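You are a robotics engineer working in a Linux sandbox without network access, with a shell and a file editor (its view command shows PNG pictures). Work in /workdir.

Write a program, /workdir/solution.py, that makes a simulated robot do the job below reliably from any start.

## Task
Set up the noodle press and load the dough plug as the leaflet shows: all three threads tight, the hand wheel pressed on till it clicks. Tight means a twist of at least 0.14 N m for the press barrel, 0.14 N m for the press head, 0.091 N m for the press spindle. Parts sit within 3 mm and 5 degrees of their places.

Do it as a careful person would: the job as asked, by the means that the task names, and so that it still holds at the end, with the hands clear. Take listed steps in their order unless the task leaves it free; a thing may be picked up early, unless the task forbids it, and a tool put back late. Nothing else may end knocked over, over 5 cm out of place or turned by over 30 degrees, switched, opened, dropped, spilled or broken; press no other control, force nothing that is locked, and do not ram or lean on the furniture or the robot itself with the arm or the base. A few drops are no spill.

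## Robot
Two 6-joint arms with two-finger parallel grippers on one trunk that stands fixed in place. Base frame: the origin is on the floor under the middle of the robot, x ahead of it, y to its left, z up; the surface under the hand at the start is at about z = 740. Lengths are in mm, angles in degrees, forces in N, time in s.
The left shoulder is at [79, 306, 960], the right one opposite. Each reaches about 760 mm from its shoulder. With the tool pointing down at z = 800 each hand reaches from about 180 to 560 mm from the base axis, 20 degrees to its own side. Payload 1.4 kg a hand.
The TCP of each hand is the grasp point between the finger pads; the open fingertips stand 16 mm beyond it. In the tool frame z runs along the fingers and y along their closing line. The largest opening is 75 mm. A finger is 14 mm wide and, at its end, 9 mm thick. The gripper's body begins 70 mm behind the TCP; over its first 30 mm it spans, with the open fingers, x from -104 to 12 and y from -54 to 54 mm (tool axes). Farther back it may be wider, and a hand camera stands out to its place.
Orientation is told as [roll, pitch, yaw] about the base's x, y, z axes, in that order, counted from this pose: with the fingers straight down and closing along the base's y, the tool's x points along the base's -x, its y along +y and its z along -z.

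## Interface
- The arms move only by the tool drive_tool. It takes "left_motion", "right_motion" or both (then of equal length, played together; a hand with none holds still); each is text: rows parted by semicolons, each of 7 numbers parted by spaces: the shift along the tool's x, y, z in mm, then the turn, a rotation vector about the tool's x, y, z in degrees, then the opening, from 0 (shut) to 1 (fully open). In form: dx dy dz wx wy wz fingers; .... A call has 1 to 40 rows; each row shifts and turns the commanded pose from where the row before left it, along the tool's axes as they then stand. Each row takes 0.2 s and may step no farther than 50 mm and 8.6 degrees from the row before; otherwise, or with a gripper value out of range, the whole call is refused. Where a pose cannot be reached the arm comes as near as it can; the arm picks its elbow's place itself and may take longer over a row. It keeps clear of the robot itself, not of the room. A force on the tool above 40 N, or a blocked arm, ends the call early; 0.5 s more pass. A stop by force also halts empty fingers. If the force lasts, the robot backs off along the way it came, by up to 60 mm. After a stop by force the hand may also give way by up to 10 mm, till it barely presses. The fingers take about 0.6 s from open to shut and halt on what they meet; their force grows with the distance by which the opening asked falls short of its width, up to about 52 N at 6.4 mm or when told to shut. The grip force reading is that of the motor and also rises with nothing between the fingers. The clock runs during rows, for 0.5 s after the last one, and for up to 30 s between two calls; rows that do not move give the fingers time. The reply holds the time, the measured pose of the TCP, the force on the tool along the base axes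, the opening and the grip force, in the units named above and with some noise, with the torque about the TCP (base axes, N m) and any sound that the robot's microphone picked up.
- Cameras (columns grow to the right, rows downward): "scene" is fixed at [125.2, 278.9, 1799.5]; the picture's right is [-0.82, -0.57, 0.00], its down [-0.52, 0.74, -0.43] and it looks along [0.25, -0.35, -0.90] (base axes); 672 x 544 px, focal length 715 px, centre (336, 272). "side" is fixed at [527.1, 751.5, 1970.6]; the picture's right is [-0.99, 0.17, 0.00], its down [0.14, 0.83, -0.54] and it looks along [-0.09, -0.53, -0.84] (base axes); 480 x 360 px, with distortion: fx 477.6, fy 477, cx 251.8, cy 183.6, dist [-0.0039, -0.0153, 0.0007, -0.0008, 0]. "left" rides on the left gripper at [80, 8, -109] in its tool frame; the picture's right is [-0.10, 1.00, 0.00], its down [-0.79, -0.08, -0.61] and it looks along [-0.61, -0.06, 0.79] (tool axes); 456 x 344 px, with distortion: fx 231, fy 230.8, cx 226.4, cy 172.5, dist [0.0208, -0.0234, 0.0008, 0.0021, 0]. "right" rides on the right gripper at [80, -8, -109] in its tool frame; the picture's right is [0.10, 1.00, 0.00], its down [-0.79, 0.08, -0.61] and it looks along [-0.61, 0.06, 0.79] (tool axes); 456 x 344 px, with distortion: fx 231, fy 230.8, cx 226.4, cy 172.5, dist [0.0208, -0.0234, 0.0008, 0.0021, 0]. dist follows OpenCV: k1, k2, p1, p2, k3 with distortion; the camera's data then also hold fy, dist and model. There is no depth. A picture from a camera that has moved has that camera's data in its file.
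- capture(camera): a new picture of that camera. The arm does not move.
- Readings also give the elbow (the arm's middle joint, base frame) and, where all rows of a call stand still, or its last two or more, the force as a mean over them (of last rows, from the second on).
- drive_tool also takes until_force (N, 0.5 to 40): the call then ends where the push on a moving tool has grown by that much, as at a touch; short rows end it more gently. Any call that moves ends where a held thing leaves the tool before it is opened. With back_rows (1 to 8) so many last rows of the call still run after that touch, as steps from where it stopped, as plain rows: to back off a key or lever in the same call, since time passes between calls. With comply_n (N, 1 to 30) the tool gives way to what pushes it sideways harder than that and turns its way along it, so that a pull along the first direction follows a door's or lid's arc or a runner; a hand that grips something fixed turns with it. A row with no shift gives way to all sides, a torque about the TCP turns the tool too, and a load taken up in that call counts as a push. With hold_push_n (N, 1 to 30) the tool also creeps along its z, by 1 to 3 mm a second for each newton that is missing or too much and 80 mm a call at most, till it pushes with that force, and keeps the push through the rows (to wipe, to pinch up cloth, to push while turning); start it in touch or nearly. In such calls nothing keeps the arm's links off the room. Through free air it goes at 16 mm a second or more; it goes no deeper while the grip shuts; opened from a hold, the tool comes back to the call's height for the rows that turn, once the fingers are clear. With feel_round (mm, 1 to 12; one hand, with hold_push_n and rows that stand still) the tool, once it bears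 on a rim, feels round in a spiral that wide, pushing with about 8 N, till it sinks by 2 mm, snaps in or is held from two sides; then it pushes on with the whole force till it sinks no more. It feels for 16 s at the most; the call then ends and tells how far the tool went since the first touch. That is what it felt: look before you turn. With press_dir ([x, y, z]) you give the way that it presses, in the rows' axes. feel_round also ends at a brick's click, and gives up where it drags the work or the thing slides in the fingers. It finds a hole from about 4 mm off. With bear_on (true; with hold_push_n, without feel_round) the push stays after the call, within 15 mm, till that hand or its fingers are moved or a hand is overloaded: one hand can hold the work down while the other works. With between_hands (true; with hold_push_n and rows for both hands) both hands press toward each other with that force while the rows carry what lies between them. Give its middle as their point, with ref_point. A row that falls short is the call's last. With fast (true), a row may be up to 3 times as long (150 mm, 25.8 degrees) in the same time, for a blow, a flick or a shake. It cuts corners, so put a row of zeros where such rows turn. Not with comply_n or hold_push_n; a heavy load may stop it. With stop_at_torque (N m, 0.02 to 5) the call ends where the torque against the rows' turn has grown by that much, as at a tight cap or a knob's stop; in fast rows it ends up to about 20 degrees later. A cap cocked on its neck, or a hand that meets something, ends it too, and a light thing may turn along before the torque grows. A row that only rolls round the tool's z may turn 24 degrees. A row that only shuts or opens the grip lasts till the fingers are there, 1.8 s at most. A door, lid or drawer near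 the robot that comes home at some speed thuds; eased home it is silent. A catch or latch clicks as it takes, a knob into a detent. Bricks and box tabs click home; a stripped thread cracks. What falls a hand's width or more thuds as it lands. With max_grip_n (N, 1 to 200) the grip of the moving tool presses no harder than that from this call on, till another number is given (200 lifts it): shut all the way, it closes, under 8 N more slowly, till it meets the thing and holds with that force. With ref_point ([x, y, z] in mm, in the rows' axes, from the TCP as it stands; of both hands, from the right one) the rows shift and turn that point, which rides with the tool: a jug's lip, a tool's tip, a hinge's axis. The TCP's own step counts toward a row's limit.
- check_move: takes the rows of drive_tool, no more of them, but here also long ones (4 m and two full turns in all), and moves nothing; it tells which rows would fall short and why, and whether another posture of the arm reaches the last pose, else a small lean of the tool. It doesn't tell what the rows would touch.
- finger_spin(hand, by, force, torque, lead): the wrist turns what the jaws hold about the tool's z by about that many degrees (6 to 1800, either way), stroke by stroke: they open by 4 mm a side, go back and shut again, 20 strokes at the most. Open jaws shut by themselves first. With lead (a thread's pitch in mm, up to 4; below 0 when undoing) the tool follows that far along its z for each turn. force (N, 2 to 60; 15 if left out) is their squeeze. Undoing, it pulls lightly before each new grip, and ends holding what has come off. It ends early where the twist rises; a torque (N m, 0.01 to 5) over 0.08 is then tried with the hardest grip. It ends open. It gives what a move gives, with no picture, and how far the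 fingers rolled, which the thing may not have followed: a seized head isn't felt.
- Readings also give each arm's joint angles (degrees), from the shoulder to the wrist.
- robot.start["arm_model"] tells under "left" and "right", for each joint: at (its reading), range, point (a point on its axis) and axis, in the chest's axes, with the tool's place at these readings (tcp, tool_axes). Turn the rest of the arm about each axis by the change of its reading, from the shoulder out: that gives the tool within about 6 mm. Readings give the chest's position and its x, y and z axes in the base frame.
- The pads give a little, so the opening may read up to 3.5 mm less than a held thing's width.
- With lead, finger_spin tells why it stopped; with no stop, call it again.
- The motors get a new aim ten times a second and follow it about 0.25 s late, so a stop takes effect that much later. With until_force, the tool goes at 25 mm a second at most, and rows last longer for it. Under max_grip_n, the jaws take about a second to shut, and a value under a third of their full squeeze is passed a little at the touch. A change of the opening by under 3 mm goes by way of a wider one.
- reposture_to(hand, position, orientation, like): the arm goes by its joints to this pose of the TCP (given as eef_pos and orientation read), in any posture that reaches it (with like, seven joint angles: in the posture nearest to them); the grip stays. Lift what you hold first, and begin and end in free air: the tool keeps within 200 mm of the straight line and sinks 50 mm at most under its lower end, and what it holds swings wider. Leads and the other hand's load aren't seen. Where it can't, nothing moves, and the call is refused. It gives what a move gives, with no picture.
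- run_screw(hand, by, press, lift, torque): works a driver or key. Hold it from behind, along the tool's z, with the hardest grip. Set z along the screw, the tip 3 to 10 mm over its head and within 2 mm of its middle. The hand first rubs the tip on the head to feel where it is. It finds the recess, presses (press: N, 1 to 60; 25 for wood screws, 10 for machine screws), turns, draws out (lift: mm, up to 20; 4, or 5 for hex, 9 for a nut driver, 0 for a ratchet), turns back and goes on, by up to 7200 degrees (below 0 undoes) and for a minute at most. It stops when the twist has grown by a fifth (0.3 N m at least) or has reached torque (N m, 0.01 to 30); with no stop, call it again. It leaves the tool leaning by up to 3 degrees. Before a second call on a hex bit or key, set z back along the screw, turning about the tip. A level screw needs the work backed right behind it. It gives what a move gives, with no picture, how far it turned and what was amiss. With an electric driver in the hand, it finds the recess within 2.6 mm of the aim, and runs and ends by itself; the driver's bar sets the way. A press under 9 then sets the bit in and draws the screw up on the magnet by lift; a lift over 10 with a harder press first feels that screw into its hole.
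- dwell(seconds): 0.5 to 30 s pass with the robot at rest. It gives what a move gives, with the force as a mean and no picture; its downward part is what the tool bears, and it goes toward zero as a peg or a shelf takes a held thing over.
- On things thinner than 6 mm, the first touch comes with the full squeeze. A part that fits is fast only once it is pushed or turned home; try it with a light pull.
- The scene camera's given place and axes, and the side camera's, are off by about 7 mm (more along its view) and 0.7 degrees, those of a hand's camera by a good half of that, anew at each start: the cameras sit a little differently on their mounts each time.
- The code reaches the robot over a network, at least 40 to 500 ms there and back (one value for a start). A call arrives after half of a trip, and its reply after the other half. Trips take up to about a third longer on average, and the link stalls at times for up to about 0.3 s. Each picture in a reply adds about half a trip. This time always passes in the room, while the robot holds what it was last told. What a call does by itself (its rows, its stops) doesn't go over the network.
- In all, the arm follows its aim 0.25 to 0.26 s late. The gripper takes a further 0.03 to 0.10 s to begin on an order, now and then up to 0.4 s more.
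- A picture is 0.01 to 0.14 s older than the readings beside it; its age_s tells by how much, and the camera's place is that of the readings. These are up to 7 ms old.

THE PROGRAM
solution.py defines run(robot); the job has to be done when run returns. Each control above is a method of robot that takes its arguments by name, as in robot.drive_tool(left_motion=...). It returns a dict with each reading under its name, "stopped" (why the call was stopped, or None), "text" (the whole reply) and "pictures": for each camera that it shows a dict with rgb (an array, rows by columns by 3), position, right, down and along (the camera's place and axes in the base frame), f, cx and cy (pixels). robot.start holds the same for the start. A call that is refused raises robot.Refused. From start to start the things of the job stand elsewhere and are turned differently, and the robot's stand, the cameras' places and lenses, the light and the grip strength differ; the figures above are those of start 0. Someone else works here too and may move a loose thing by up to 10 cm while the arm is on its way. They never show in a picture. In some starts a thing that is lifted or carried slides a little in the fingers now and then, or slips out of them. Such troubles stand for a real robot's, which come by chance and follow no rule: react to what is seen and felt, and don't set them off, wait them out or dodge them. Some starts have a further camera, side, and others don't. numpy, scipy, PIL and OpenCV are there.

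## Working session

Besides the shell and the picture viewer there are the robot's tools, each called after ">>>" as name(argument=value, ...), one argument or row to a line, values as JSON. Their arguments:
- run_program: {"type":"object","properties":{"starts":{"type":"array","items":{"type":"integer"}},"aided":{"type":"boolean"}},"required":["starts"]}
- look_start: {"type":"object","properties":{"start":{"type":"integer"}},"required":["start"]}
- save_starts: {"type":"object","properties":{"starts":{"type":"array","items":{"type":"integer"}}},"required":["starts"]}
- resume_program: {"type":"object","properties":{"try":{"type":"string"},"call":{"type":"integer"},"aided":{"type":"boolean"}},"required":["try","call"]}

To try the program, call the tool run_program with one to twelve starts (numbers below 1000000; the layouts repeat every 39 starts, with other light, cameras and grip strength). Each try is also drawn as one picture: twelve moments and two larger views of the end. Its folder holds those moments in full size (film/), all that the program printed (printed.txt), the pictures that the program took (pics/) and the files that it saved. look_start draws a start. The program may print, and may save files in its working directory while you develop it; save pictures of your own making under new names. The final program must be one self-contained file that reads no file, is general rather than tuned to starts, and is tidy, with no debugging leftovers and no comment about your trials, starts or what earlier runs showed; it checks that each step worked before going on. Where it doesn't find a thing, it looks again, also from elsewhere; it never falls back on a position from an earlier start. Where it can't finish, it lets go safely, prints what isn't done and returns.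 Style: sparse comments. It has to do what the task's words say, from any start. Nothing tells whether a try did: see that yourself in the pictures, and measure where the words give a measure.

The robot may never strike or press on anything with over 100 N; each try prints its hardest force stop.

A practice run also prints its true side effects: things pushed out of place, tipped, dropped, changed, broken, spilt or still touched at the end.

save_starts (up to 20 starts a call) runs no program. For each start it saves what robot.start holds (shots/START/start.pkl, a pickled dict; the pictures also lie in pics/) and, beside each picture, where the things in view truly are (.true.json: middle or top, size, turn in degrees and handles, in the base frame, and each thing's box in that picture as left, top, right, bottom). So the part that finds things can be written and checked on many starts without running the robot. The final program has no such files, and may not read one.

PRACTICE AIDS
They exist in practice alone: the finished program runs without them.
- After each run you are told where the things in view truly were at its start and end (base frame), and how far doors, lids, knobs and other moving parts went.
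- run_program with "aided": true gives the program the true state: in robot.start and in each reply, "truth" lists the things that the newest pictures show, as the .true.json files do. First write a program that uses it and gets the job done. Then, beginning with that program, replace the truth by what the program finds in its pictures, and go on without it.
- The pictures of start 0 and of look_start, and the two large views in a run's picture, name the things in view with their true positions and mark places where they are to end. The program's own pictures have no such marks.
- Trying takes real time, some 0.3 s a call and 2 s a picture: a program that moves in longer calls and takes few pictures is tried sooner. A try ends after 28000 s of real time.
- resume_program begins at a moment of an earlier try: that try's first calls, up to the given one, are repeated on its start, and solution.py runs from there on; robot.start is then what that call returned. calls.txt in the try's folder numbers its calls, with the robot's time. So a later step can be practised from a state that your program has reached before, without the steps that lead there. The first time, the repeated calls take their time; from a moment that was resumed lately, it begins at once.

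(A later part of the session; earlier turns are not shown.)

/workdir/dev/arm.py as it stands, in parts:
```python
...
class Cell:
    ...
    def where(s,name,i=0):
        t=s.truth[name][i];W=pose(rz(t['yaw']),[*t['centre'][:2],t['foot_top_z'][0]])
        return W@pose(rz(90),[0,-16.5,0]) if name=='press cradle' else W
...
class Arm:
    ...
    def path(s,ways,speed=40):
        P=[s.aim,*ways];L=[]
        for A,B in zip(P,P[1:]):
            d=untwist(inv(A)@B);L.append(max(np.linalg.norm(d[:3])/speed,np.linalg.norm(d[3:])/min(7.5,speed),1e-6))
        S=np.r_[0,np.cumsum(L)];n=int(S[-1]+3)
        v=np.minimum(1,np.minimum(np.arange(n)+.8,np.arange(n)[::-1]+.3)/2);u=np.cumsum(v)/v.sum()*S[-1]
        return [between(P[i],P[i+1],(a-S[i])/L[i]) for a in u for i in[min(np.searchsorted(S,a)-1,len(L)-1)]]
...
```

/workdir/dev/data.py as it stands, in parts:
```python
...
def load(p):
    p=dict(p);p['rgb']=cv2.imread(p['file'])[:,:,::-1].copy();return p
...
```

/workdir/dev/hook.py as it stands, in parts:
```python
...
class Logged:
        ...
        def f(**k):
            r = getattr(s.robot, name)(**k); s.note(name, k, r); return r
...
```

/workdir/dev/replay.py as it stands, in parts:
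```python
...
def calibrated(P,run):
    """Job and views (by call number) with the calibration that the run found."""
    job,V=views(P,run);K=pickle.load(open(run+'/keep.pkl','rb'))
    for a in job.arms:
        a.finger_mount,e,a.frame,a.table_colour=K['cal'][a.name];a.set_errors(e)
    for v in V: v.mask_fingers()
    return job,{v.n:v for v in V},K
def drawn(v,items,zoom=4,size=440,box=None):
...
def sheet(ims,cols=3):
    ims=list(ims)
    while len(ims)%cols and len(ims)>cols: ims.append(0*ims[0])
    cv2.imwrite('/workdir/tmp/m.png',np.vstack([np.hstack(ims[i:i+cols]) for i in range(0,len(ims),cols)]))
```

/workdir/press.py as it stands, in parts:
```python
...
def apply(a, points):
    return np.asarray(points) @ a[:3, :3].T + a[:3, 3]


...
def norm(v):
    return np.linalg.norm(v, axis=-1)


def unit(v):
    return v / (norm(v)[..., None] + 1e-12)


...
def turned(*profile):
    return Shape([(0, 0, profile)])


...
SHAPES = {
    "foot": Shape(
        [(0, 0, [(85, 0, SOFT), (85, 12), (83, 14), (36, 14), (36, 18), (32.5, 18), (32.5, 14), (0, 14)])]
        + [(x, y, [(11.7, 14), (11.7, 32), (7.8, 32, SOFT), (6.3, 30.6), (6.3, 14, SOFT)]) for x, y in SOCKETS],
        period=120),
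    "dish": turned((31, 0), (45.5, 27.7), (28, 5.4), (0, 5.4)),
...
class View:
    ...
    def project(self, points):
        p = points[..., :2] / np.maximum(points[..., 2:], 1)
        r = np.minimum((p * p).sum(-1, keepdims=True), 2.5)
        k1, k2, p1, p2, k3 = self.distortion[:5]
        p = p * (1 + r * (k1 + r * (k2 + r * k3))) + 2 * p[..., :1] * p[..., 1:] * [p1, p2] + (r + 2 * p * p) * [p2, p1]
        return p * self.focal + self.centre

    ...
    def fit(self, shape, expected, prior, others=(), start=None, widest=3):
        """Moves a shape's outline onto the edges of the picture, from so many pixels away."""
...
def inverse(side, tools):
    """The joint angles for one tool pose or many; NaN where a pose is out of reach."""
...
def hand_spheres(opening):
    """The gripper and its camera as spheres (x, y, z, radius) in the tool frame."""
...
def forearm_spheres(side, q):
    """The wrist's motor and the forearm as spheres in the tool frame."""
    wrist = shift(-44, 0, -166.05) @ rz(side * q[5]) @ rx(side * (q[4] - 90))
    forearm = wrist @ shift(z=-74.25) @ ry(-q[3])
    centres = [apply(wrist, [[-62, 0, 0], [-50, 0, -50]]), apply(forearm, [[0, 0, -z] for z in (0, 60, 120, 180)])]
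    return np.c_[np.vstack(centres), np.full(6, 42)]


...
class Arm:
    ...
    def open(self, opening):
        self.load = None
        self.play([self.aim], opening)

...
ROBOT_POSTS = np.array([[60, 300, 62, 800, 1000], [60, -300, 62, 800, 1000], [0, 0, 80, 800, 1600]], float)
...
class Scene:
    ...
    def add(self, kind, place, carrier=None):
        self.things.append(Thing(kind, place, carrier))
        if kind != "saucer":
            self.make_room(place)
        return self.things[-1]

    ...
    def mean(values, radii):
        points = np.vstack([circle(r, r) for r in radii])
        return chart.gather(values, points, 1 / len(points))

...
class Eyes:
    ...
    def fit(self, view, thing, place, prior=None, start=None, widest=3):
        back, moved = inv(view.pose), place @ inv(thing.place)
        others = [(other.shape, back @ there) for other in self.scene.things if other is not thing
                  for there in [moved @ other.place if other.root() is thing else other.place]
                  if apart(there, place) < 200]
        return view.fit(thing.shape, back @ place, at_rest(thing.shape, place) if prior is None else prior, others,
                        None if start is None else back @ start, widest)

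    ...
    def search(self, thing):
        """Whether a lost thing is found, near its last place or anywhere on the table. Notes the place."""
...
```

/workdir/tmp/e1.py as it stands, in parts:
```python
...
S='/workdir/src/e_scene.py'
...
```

```bash
cd /workdir && cat > tmp/body.py <<'E'
import sys,pickle,re;sys.path[:0]=['/workdir']
import press as P,numpy as np
np.set_printoptions(suppress=True,precision=1,linewidth=200)
B=pickle.load(open('runs/033_start0/keep.pkl','rb'))['body']
def gaps(side,T):
    q=P.inverse(side,T);S=np.vstack([P.hand_spheres(60),P.forearm_spheres(side,q)]);c=P.apply(T,S[:,:3])
    g=np.max([c[:,0]-162,c[:,2]-857,abs(c[:,1])-450],0)-S[:,3]
    px,py,r,lo,hi=P.ROBOT_POSTS.T;x,y,z=np.hsplit(c,3);ra,ax=np.hypot(x-px,y-py)-r,np.maximum(lo-z,z-hi);tp=np.where((ra>0)&(ax>0),np.hypot(ra,ax),np.maximum(ra,ax))[:-6].min(1)-S[:-6,3]
    return g.min(),g.argmin(),c[g.argmin()],tp.min(),c[tp.argmin()],q
okmin=[]
for side,W,t in B:
    m=re.search(r'\(row (\d+): ([^;]*);',t)
    if not m:
        okmin.append(min(min(g[0],g[3]) for g in [gaps(side,T) for T in W[5:]]));continue
    r=int(m[1])-1;g=gaps(side,W[r])
    if min(g[0],g[3])>-3: print(side,r,m[2][:34],'plat %.0f #%d'%g[:2],g[2],'post %.0f'%g[3],g[4],'tcp',W[r][:3,3],'q',g[5])
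print(np.sort(okmin)[:40],len(okmin),len(B),len(P.hand_spheres(60)))
E
python tmp/body.py
```

```text
-1 11 the arm would meet the robot's bod plat -1 #35 [ 161.  -412.2  855. ] post 1 [ 128.2 -351.4  987.6] tcp [ 187.6 -381.8  870. ] q [-31.   -4.1 136.2  54.6  90.5  -3.9]
-1 11 the arm would meet the robot's bod plat 0 #34 [ 162.2 -416.7  856. ] post 87 [ 175.  -394.2  936.2] tcp [ 180.9 -452.9  870. ] q [-34.9   2.8 131.1  54.4  98.7 -45.8]
-1 15 the arm would meet the robot's bod plat 7 #18 [169.2 -11.  864.2] post 83 [162.5 -10.5 901.1] tcp [217.5  12.5 850. ] q [ 56.5   6.1 135.5   4.4  68.5 -28.5]
-1 28 the arm would meet the robot's bod plat 8 #90 [170.2 -64.3 861.5] post 94 [163.3 -60.9 889.6] tcp [232.4 -68.7 785. ] q [ 39.2  17.7 137.3  17.3  51.4 -77.8]
-1 11 the arm would meet the robot's bod plat -1 #39 [ 159.1 -425.1  856.1] post 44 [ 156.  -384.3 1003.8] tcp [ 175.3 -388.5  870. ] q [-26.3  15.1 125.9  66.2  96.5 -12.4]
-1 15 the arm would meet the robot's bod plat 2 #58 [ 164.1 -207.2  858. ] post 66 [ 162.1 -200.6  943.4] tcp [ 214.8 -195.4  850. ] q [  36.5  -11.4  144.3   49.2   78.  -100.3]
-1 12 the arm would meet the robot's bod plat -0 #54 [159.9 -94.7 856.9] post 11 [ 96.  -43.4 926.9] tcp [203.7 -74.7 865. ] q [ 73.8  11.7 122.4  50.6 102.2 -68.6]
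-1 16 the arm would meet the robot's bod plat 1 #71 [ 159.7 -433.9  857.9] post 96 [ 135.4 -438.9  889.3] tcp [ 224.  -451.1  845. ] q [-56.   -3.7 141.2  42.2  87.4  94.5]
-1 16 the arm would meet the robot's bod plat 5 #58 [165.5 -57.4 861.8] post 62 [132.9 -49.2 942.5] tcp [211.1 -36.9 845. ] q [ 51.1  15.  120.   46.6  59.1 -93.1]
-1 30 the arm would meet the robot's bod plat 4 #152 [188.3 -15.2 849.6] post 87 [188.3 -15.2 849.6] tcp [281.9 -78.2 775. ] q [ 47.9  24.7 124.5  27.8 110.   81.3]
-1 24 the arm would meet the robot's bod plat 1 #90 [163.1 -13.  858.1] post 65 [144.4 -13.1 880.4] tcp [238.   23.1 805. ] q [  62.    31.5  104.4   47.5   77.6 -105.5]
-1 12 the arm would meet the robot's bod plat 3 #58 [164.6 -16.9 858.8] post 70 [147.1  31.1 892.5] tcp [211.6 -40.  865. ] q [ 68.   31.6  95.4  66.5  97.6 -28.9]
-1 15 the arm would meet the robot's bod plat 8 #106 [ 170.3 -204.9  859.3] post 62 [ 183.8 -295.8  913.3] tcp [ 245.1 -305.4  850. ] q [ 31.6  -0.2 145.7  44.  112.8 -66.6]
-1 23 the arm would meet the robot's bod plat 1 #87 [ 159.9 -445.3  858. ] post 97 [ 201.2 -372.8  872.3] tcp [ 236.  -425.4  810. ] q [-36.6   1.6 143.9  34.1 103.4  88.4]
-1 21 the arm would meet the robot's bod plat 5 #70 [167.3  82.4 858.6] post 97 [148.8  94.9 920.3] tcp [222.9  79.8 820. ] q [ 60.   29.1 107.8  24.8  61.  -55.8]
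-1 14 the arm would meet the robot's bod plat 4 #94 [ 164.2 -160.9  860.9] post 78 [ 181.7 -230.8  918.7] tcp [ 243.4 -230.1  855. ] q [ 48.9   6.1 137.1  49.2 110.2 -57.5]
-1 14 the arm would meet the robot's bod plat -2 #66 [ 156.2 -143.7  854.6] post 41 [ 145.4  -80.3 1012.6] tcp [ 217.2 -131.1  855. ] q [ 68.2   3.  136.   44.6 104.6 -76. ]
-1 16 the arm would meet the robot's bod plat -1 #86 [161.4 -15.8 855.7] post 64 [143.   12.9 868.5] tcp [238.7 -65.  845. ] q [ 66.   28.7 105.7  57.4 102.7 -46.5]
-1 11 the arm would meet the robot's bod plat 2 #38 [163.8 -25.1 856.4] post 54 [133.5  10.2 969.8] tcp [203.6 -19.9 870. ] q [ 54.8   2.7 129.8  26.7  63.4 -49.7]
-1 14 the arm would meet the robot's bod plat 39 #34 [ 201.3 -252.2  839.5] post 1 [ 144.6 -302.   968.5] tcp [ 216.9 -289.2  855. ] q [  5.5  -4.5 139.5  48.3  90.3  -4.6]
-1 13 the arm would meet the robot's bod plat -2 #42 [ 157.9 -447.9  843. ] post 96 [ 145.1 -433.2  926.4] tcp [ 180.6 -480.1  860. ] q [-36.9  -2.3 138.2  46.3 100.1 -77.7]
-1 11 the arm would meet the robot's bod plat 5 #35 [ 166.7 -284.4  859.9] post 40 [ 161.  -317.1  913.7] tcp [ 208.5 -287.6  870. ] q [-29.3   4.5 138.7  58.4  70.2  40.7]
1 11 the arm would meet the robot's bod plat -2 #43 [159.6 156.2 853.1] post 49 [111.2  66.1 909.2] tcp [198.1 147.8 870. ] q [ 62.    3.  129.8  53.3  96.4 -46.5]
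1 21 the arm would meet the robot's bod plat 5 #15 [167.3 131.9 854.3] post 31 [146.2 223.4 920.9] tcp [211.1 161.1 820. ] q [ 42.7   2.5 140.7  31.3  89.9  -1.1]
1 14 the arm would meet the robot's bod plat 3 #26 [164.8 200.  858.9] post 66 [184.8 232.8 941.6] tcp [208.3 188.7 855. ] q [ 27.2 -13.3 145.1  48.3  94.4  92.1]
1 15 the arm would meet the robot's bod plat 1 #23 [163.3 420.4 856.6] post 88 [153.3 417.8 901.5] tcp [207.7 441.2 850. ] q [ -62.3    1.7  137.1   55.7   54.  -113.5]
1 16 the arm would meet the robot's bod plat -2 #87 [157.7 -67.7 854.8] post 70 [126.1 -81.  867.2] tcp [249.3 -71.  845. ] q [ 75.3  44.1  79.6  61.6 107.1 -72.3]
1 14 the arm would meet the robot's bod plat 3 #26 [165.3 180.7 860. ] post 82 [155.9 192.6 921.4] tcp [205.2 160.4 855. ] q [ 28.4  -7.3 142.   45.8  86.4  81.5]
1 15 the arm would meet the robot's bod plat 1 #91 [158.9  30.  858.4] post 54 [148.2   1.2 897.7] tcp [253.7  55.8 850. ] q [ 68.3  26.7 108.8  53.7 108.5 -63.1]
1 22 the arm would meet the robot's bod plat 8 #152 [192.4  90.8 853.6] post 111 [192.4  90.8 853.6] tcp [288.2 178.2 815. ] q [ 42.6   8.  139.2  29.  127.   83.8]
1 12 the arm would meet the robot's bod plat 1 #43 [163.4 -38.5 854.2] post 50 [116.8 -56.5 959.5] tcp [199.4 -59.2 865. ] q [ 63.1  24.7 100.9  47.   62.9 -74.2]
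1 27 the arm would meet the robot's bod plat 5 #82 [166.3 455.2 844.5] post 87 [187.9 376.5 845. ] tcp [228.7 432.9 790. ] q [-28.4   4.  149.1  23.4 117.1  82.5]
1 22 the arm would meet the robot's bod plat 3 #11 [ 164.4 -104.1  860.4] post 33 [133.9 -18.8 922.8] tcp [201.6 -64.3 815. ] q [65.6 41.3 86.4 51.6 90.4 31.6]
1 21 the arm would meet the robot's bod plat 4 #10 [164.2 121.7 860.7] post 52 [152.8  18.9 898.3] tcp [220.2 106.1 820. ] q [ 52.7   9.1 132.7  43.2 107.7 105.8]
1 17 the arm would meet the robot's bod plat 4 #23 [166.3 -83.3 852.1] post 80 [180.9  21.2 923.5] tcp [214.2 -79.9 840. ] q [67.9 31.3 96.4 36.8 89.  -3.7]
1 17 the arm would meet the robot's bod plat 3 #19 [161.2  65.7 859.9] post 59 [ 79.4 140.  909.1] tcp [191.1 108.  840. ] q [ 59.8  -8.  145.6  25.4 105.7  41.5]
1 12 the arm would meet the robot's bod plat -0 #30 [160.6  11.3 856.9] post 27 [ 97.9 -84.8 940. ] tcp [189.3 -19.3 865. ] q [ 70.4  22.7 102.9  60.2 109.2 107. ]
1 13 the arm would meet the robot's bod plat -0 #71 [160.1 150.1 856.9] post 66 [ 174.5   78.7 1006.7] tcp [224.3 171.2 860. ] q [ 62.    8.8 131.4  52.1 107.8 -54.4]
[-15.6 -15.3 -13.3 -12.7 -12.6  -9.2  -8.2  -7.6  -6.1  -5.7  -5.7  -3.   -2.2  -2.2   0.3   0.4   1.7   3.3   3.3   4.5   4.9   5.6   7.3   8.    8.1   8.5   8.7   9.    9.2   9.2   9.3  10.3  11.1
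  11.4  12.3  12.5  12.6  12.7  12.9  13. ] 137 220 154
```

```bash
cd /workdir && cat > tmp/rz.py <<'E'
# edge evidence over (r,z) circles for a turned part
import sys;sys.path[:0]=['/workdir','/workdir/dev']
import press as P,numpy as np,replay,cv2
kind=sys.argv[1];sh=P.SHAPES[kind]
rs=np.arange(22,50,.4);zs=np.arange(-3,33,.4);acc=np.zeros((len(zs),len(rs)));cnt=acc+1e-9;ims=[]
for st in (0,1,2,6,7,10,11,12):
  job,V,K=replay.calibrated(P,f'runs/032_start{st}');done=set()
  for n,k,e,p,q,c,o,pr in K['fits']:
    if k!=kind or n in done or q<.72 or (pr is not None and abs(pr-P.SEATED).max()>1e-6): continue
    done.add(n);v=V[n]
    if P.norm(p[:3,3])>260: continue
    ims.append(replay.drawn(v,[(sh,p)],size=400))
    a=np.radians(np.arange(0,360,5.));R,Z=np.meshgrid(rs,zs)
    pts=np.stack([R[...,None]*np.cos(a),R[...,None]*np.sin(a),Z[...,None]+0*a],-1);tg=np.stack([-np.sin(a),np.cos(a),0*a],-1)
    px=v.project(P.apply(p,pts));d=P.unit(v.project(P.apply(p,pts+.1*tg))-px);nn=d[...,::-1]*[1,-1]
    def S(im,x): return cv2.remap(im,np.float32(x.reshape(-1,len(a),2)),None,cv2.INTER_LINEAR).reshape(*x.shape[:-1],-1)
    g=P.norm(S(v.image,px+.5*nn)-S(v.image,px-.5*nn));ok=S(np.float32(1-v.mask),px)[...,0]>.99
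    acc+=(ok*g**2/(g**2+25)).sum(-1);cnt+=ok.sum(-1)
m=acc/cnt;im=cv2.applyColorMap(np.uint8(255*(m-m.min())/np.ptp(m))[::-1],cv2.COLORMAP_JET);im=cv2.resize(im,(400*len(rs)//len(zs),400));im=np.pad(im,((0,0),(0,400-im.shape[1]),(0,0)))
from scipy.ndimage import maximum_filter
for i,j in zip(*np.where((maximum_filter(m,5)==m)&(m>.25))): print(rs[j].round(1),zs[i].round(1),m[i,j].round(2))
print(len(ims));replay.sheet([im]+ims[:11],4)
E
python tmp/rz.py dish
```

```text
32.8 -2.6 0.65
47.2 -2.6 0.41
30.4 0.2 0.66
49.2 3.4 0.49
27.6 3.8 0.77
47.6 5.0 0.49
43.6 9.0 0.55
40.4 12.2 0.74
47.6 17.0 0.55
44.0 19.8 0.74
32.4 21.0 0.46
31.6 26.6 0.33
36.0 27.8 0.44
45.6 27.8 0.98
38
```

View /workdir/tmp/m.png

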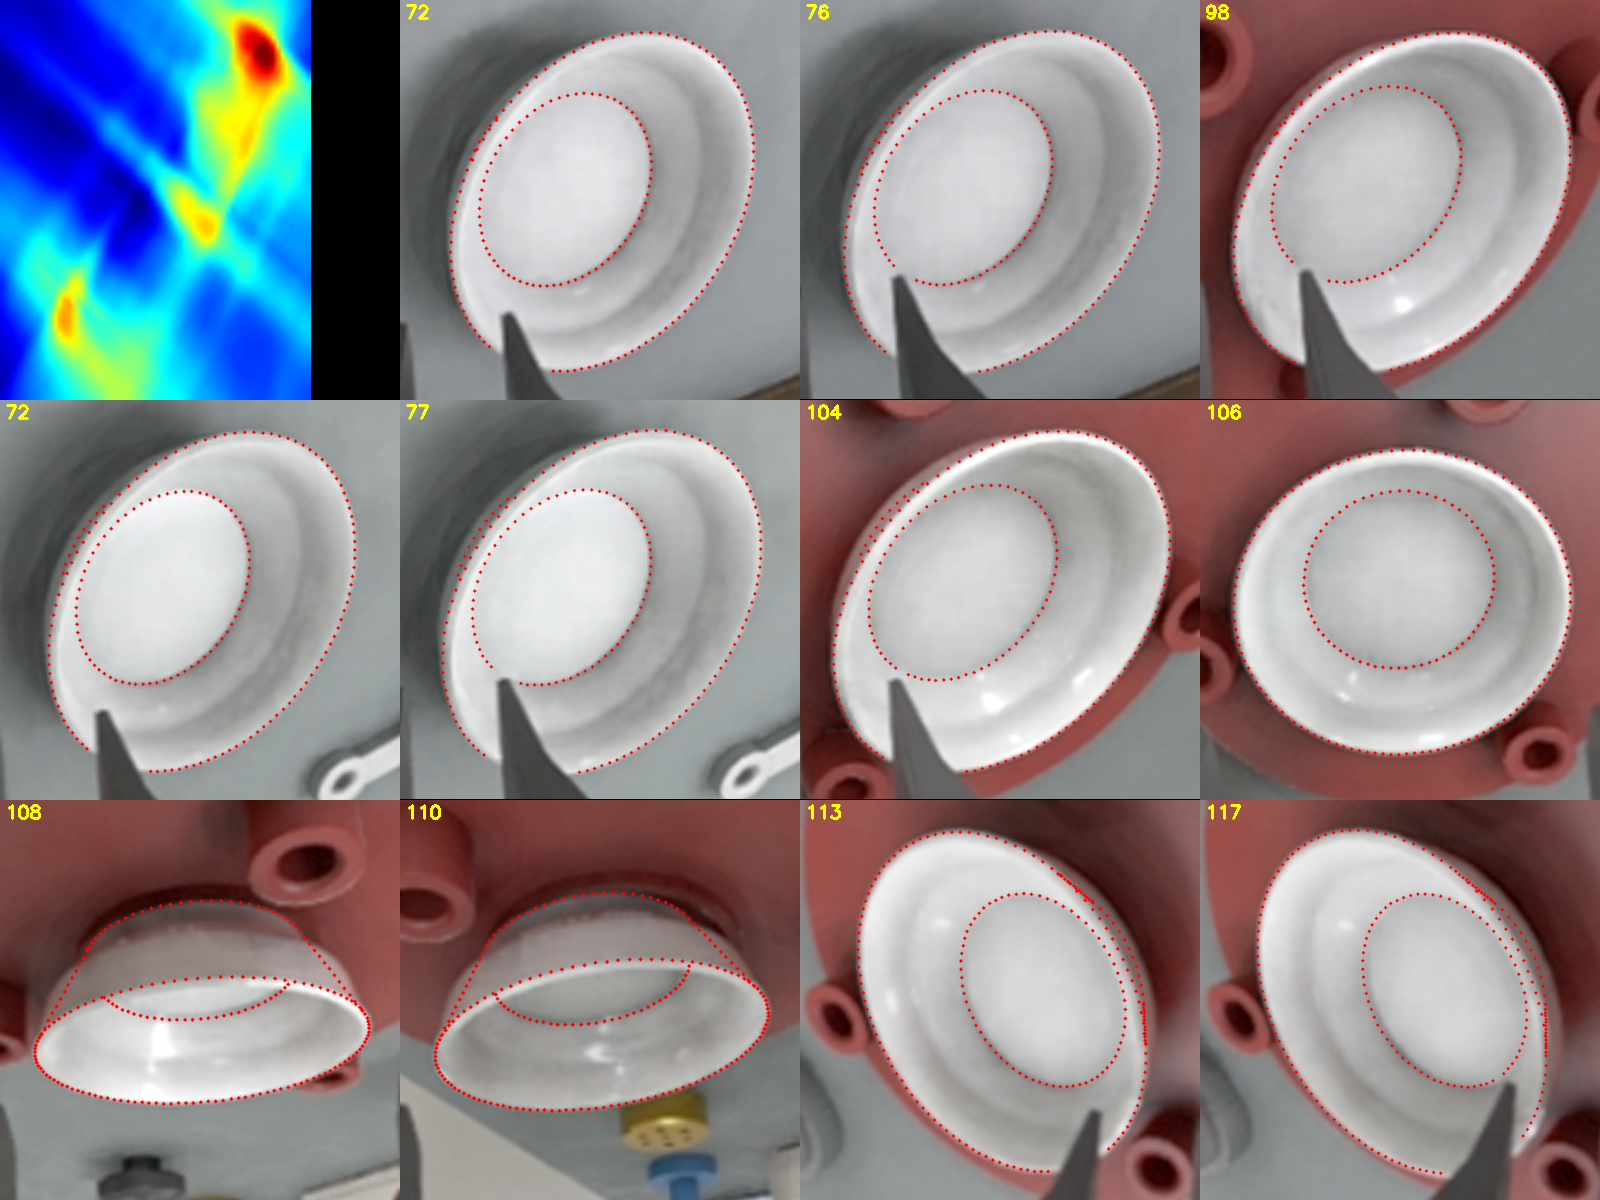

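```bash
cd /workdir && cat > tmp/dishfit.py <<'E'
import sys;sys.path[:0]=['/workdir','/workdir/dev']
import press as P,numpy as np,replay,cv2
np.set_printoptions(suppress=True,precision=2,linewidth=200)
D=[]
for st in (0,1,2,6,7,10,11,12,4,8,9):
  job,V,K=replay.calibrated(P,f'runs/032_start{st}');done=set()
  for n,k,e,p,q,c,o,pr in K['fits']:
    if k!='dish' or n in done or q<.66 or P.norm(p[:3,3])>260: continue
    done.add(n);D.append((V[n],p,P.STANDING if pr is None else pr))
D=D[::2];print(len(D))
S=P.SOFT
def mk(x,inner=True):
    return P.turned((x[0],0),(x[1],x[2]),(x[3],x[4]),(x[5],27.5,S),(x[6],x[7]) if inner else (x[6],x[7],S),(x[8],x[9]),(0,x[9]))
def ev(sh):
    F=[v.fit(sh,p,pr) for v,p,pr in D];return np.mean([f.quality for f in F]),np.mean([f.count for f in F])
print('old',ev(P.SHAPES['dish']))
x=np.array([31,40.4,12.2,45.6,27.7,43,37.7,13.5,27.6,4.4]);print(ev(mk(x)),ev(mk(x,False)))
best=ev(mk(x))[0]
for stp in (.8,.4):
  for i in (1,2,8,9,6,7,0,3):
    for s in (stp,-stp):
      ch=False
      while True:
        y=x.copy();y[i]+=s;q=ev(mk(y))[0]
        if q<=best+.0003: break
        x,best,ch=y,q,True
      if ch: break
  print(x,best,ev(mk(x,False)))
sh=mk(x);replay.sheet([replay.drawn(v,[(sh,v.fit(sh,p,pr).pose)],size=400) for v,p,pr in D[:24:2]],4)
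E
time python tmp/dishfit.py
```

```text
60
old (np.float64(0.812592426745246), np.float64(184.9))
(np.float64(0.7692362415581543), np.float64(245.8)) (np.float64(0.8573846668058829), np.float64(189.91666666666666))
[31.  40.4 12.2 45.6 27.7 43.  39.3 13.5 28.4  5.2] 0.8252072571367659 (np.float64(0.8604758018561802), np.float64(190.61666666666667))
[31.  40.8 12.6 45.6 27.7 43.  39.3 13.9 28.4  5.6] 0.8289516331310709 (np.float64(0.8640866608095954), np.float64(191.93333333333334))
real	0m47.961s
user	0m41.790s
sys	0m6.218s
```

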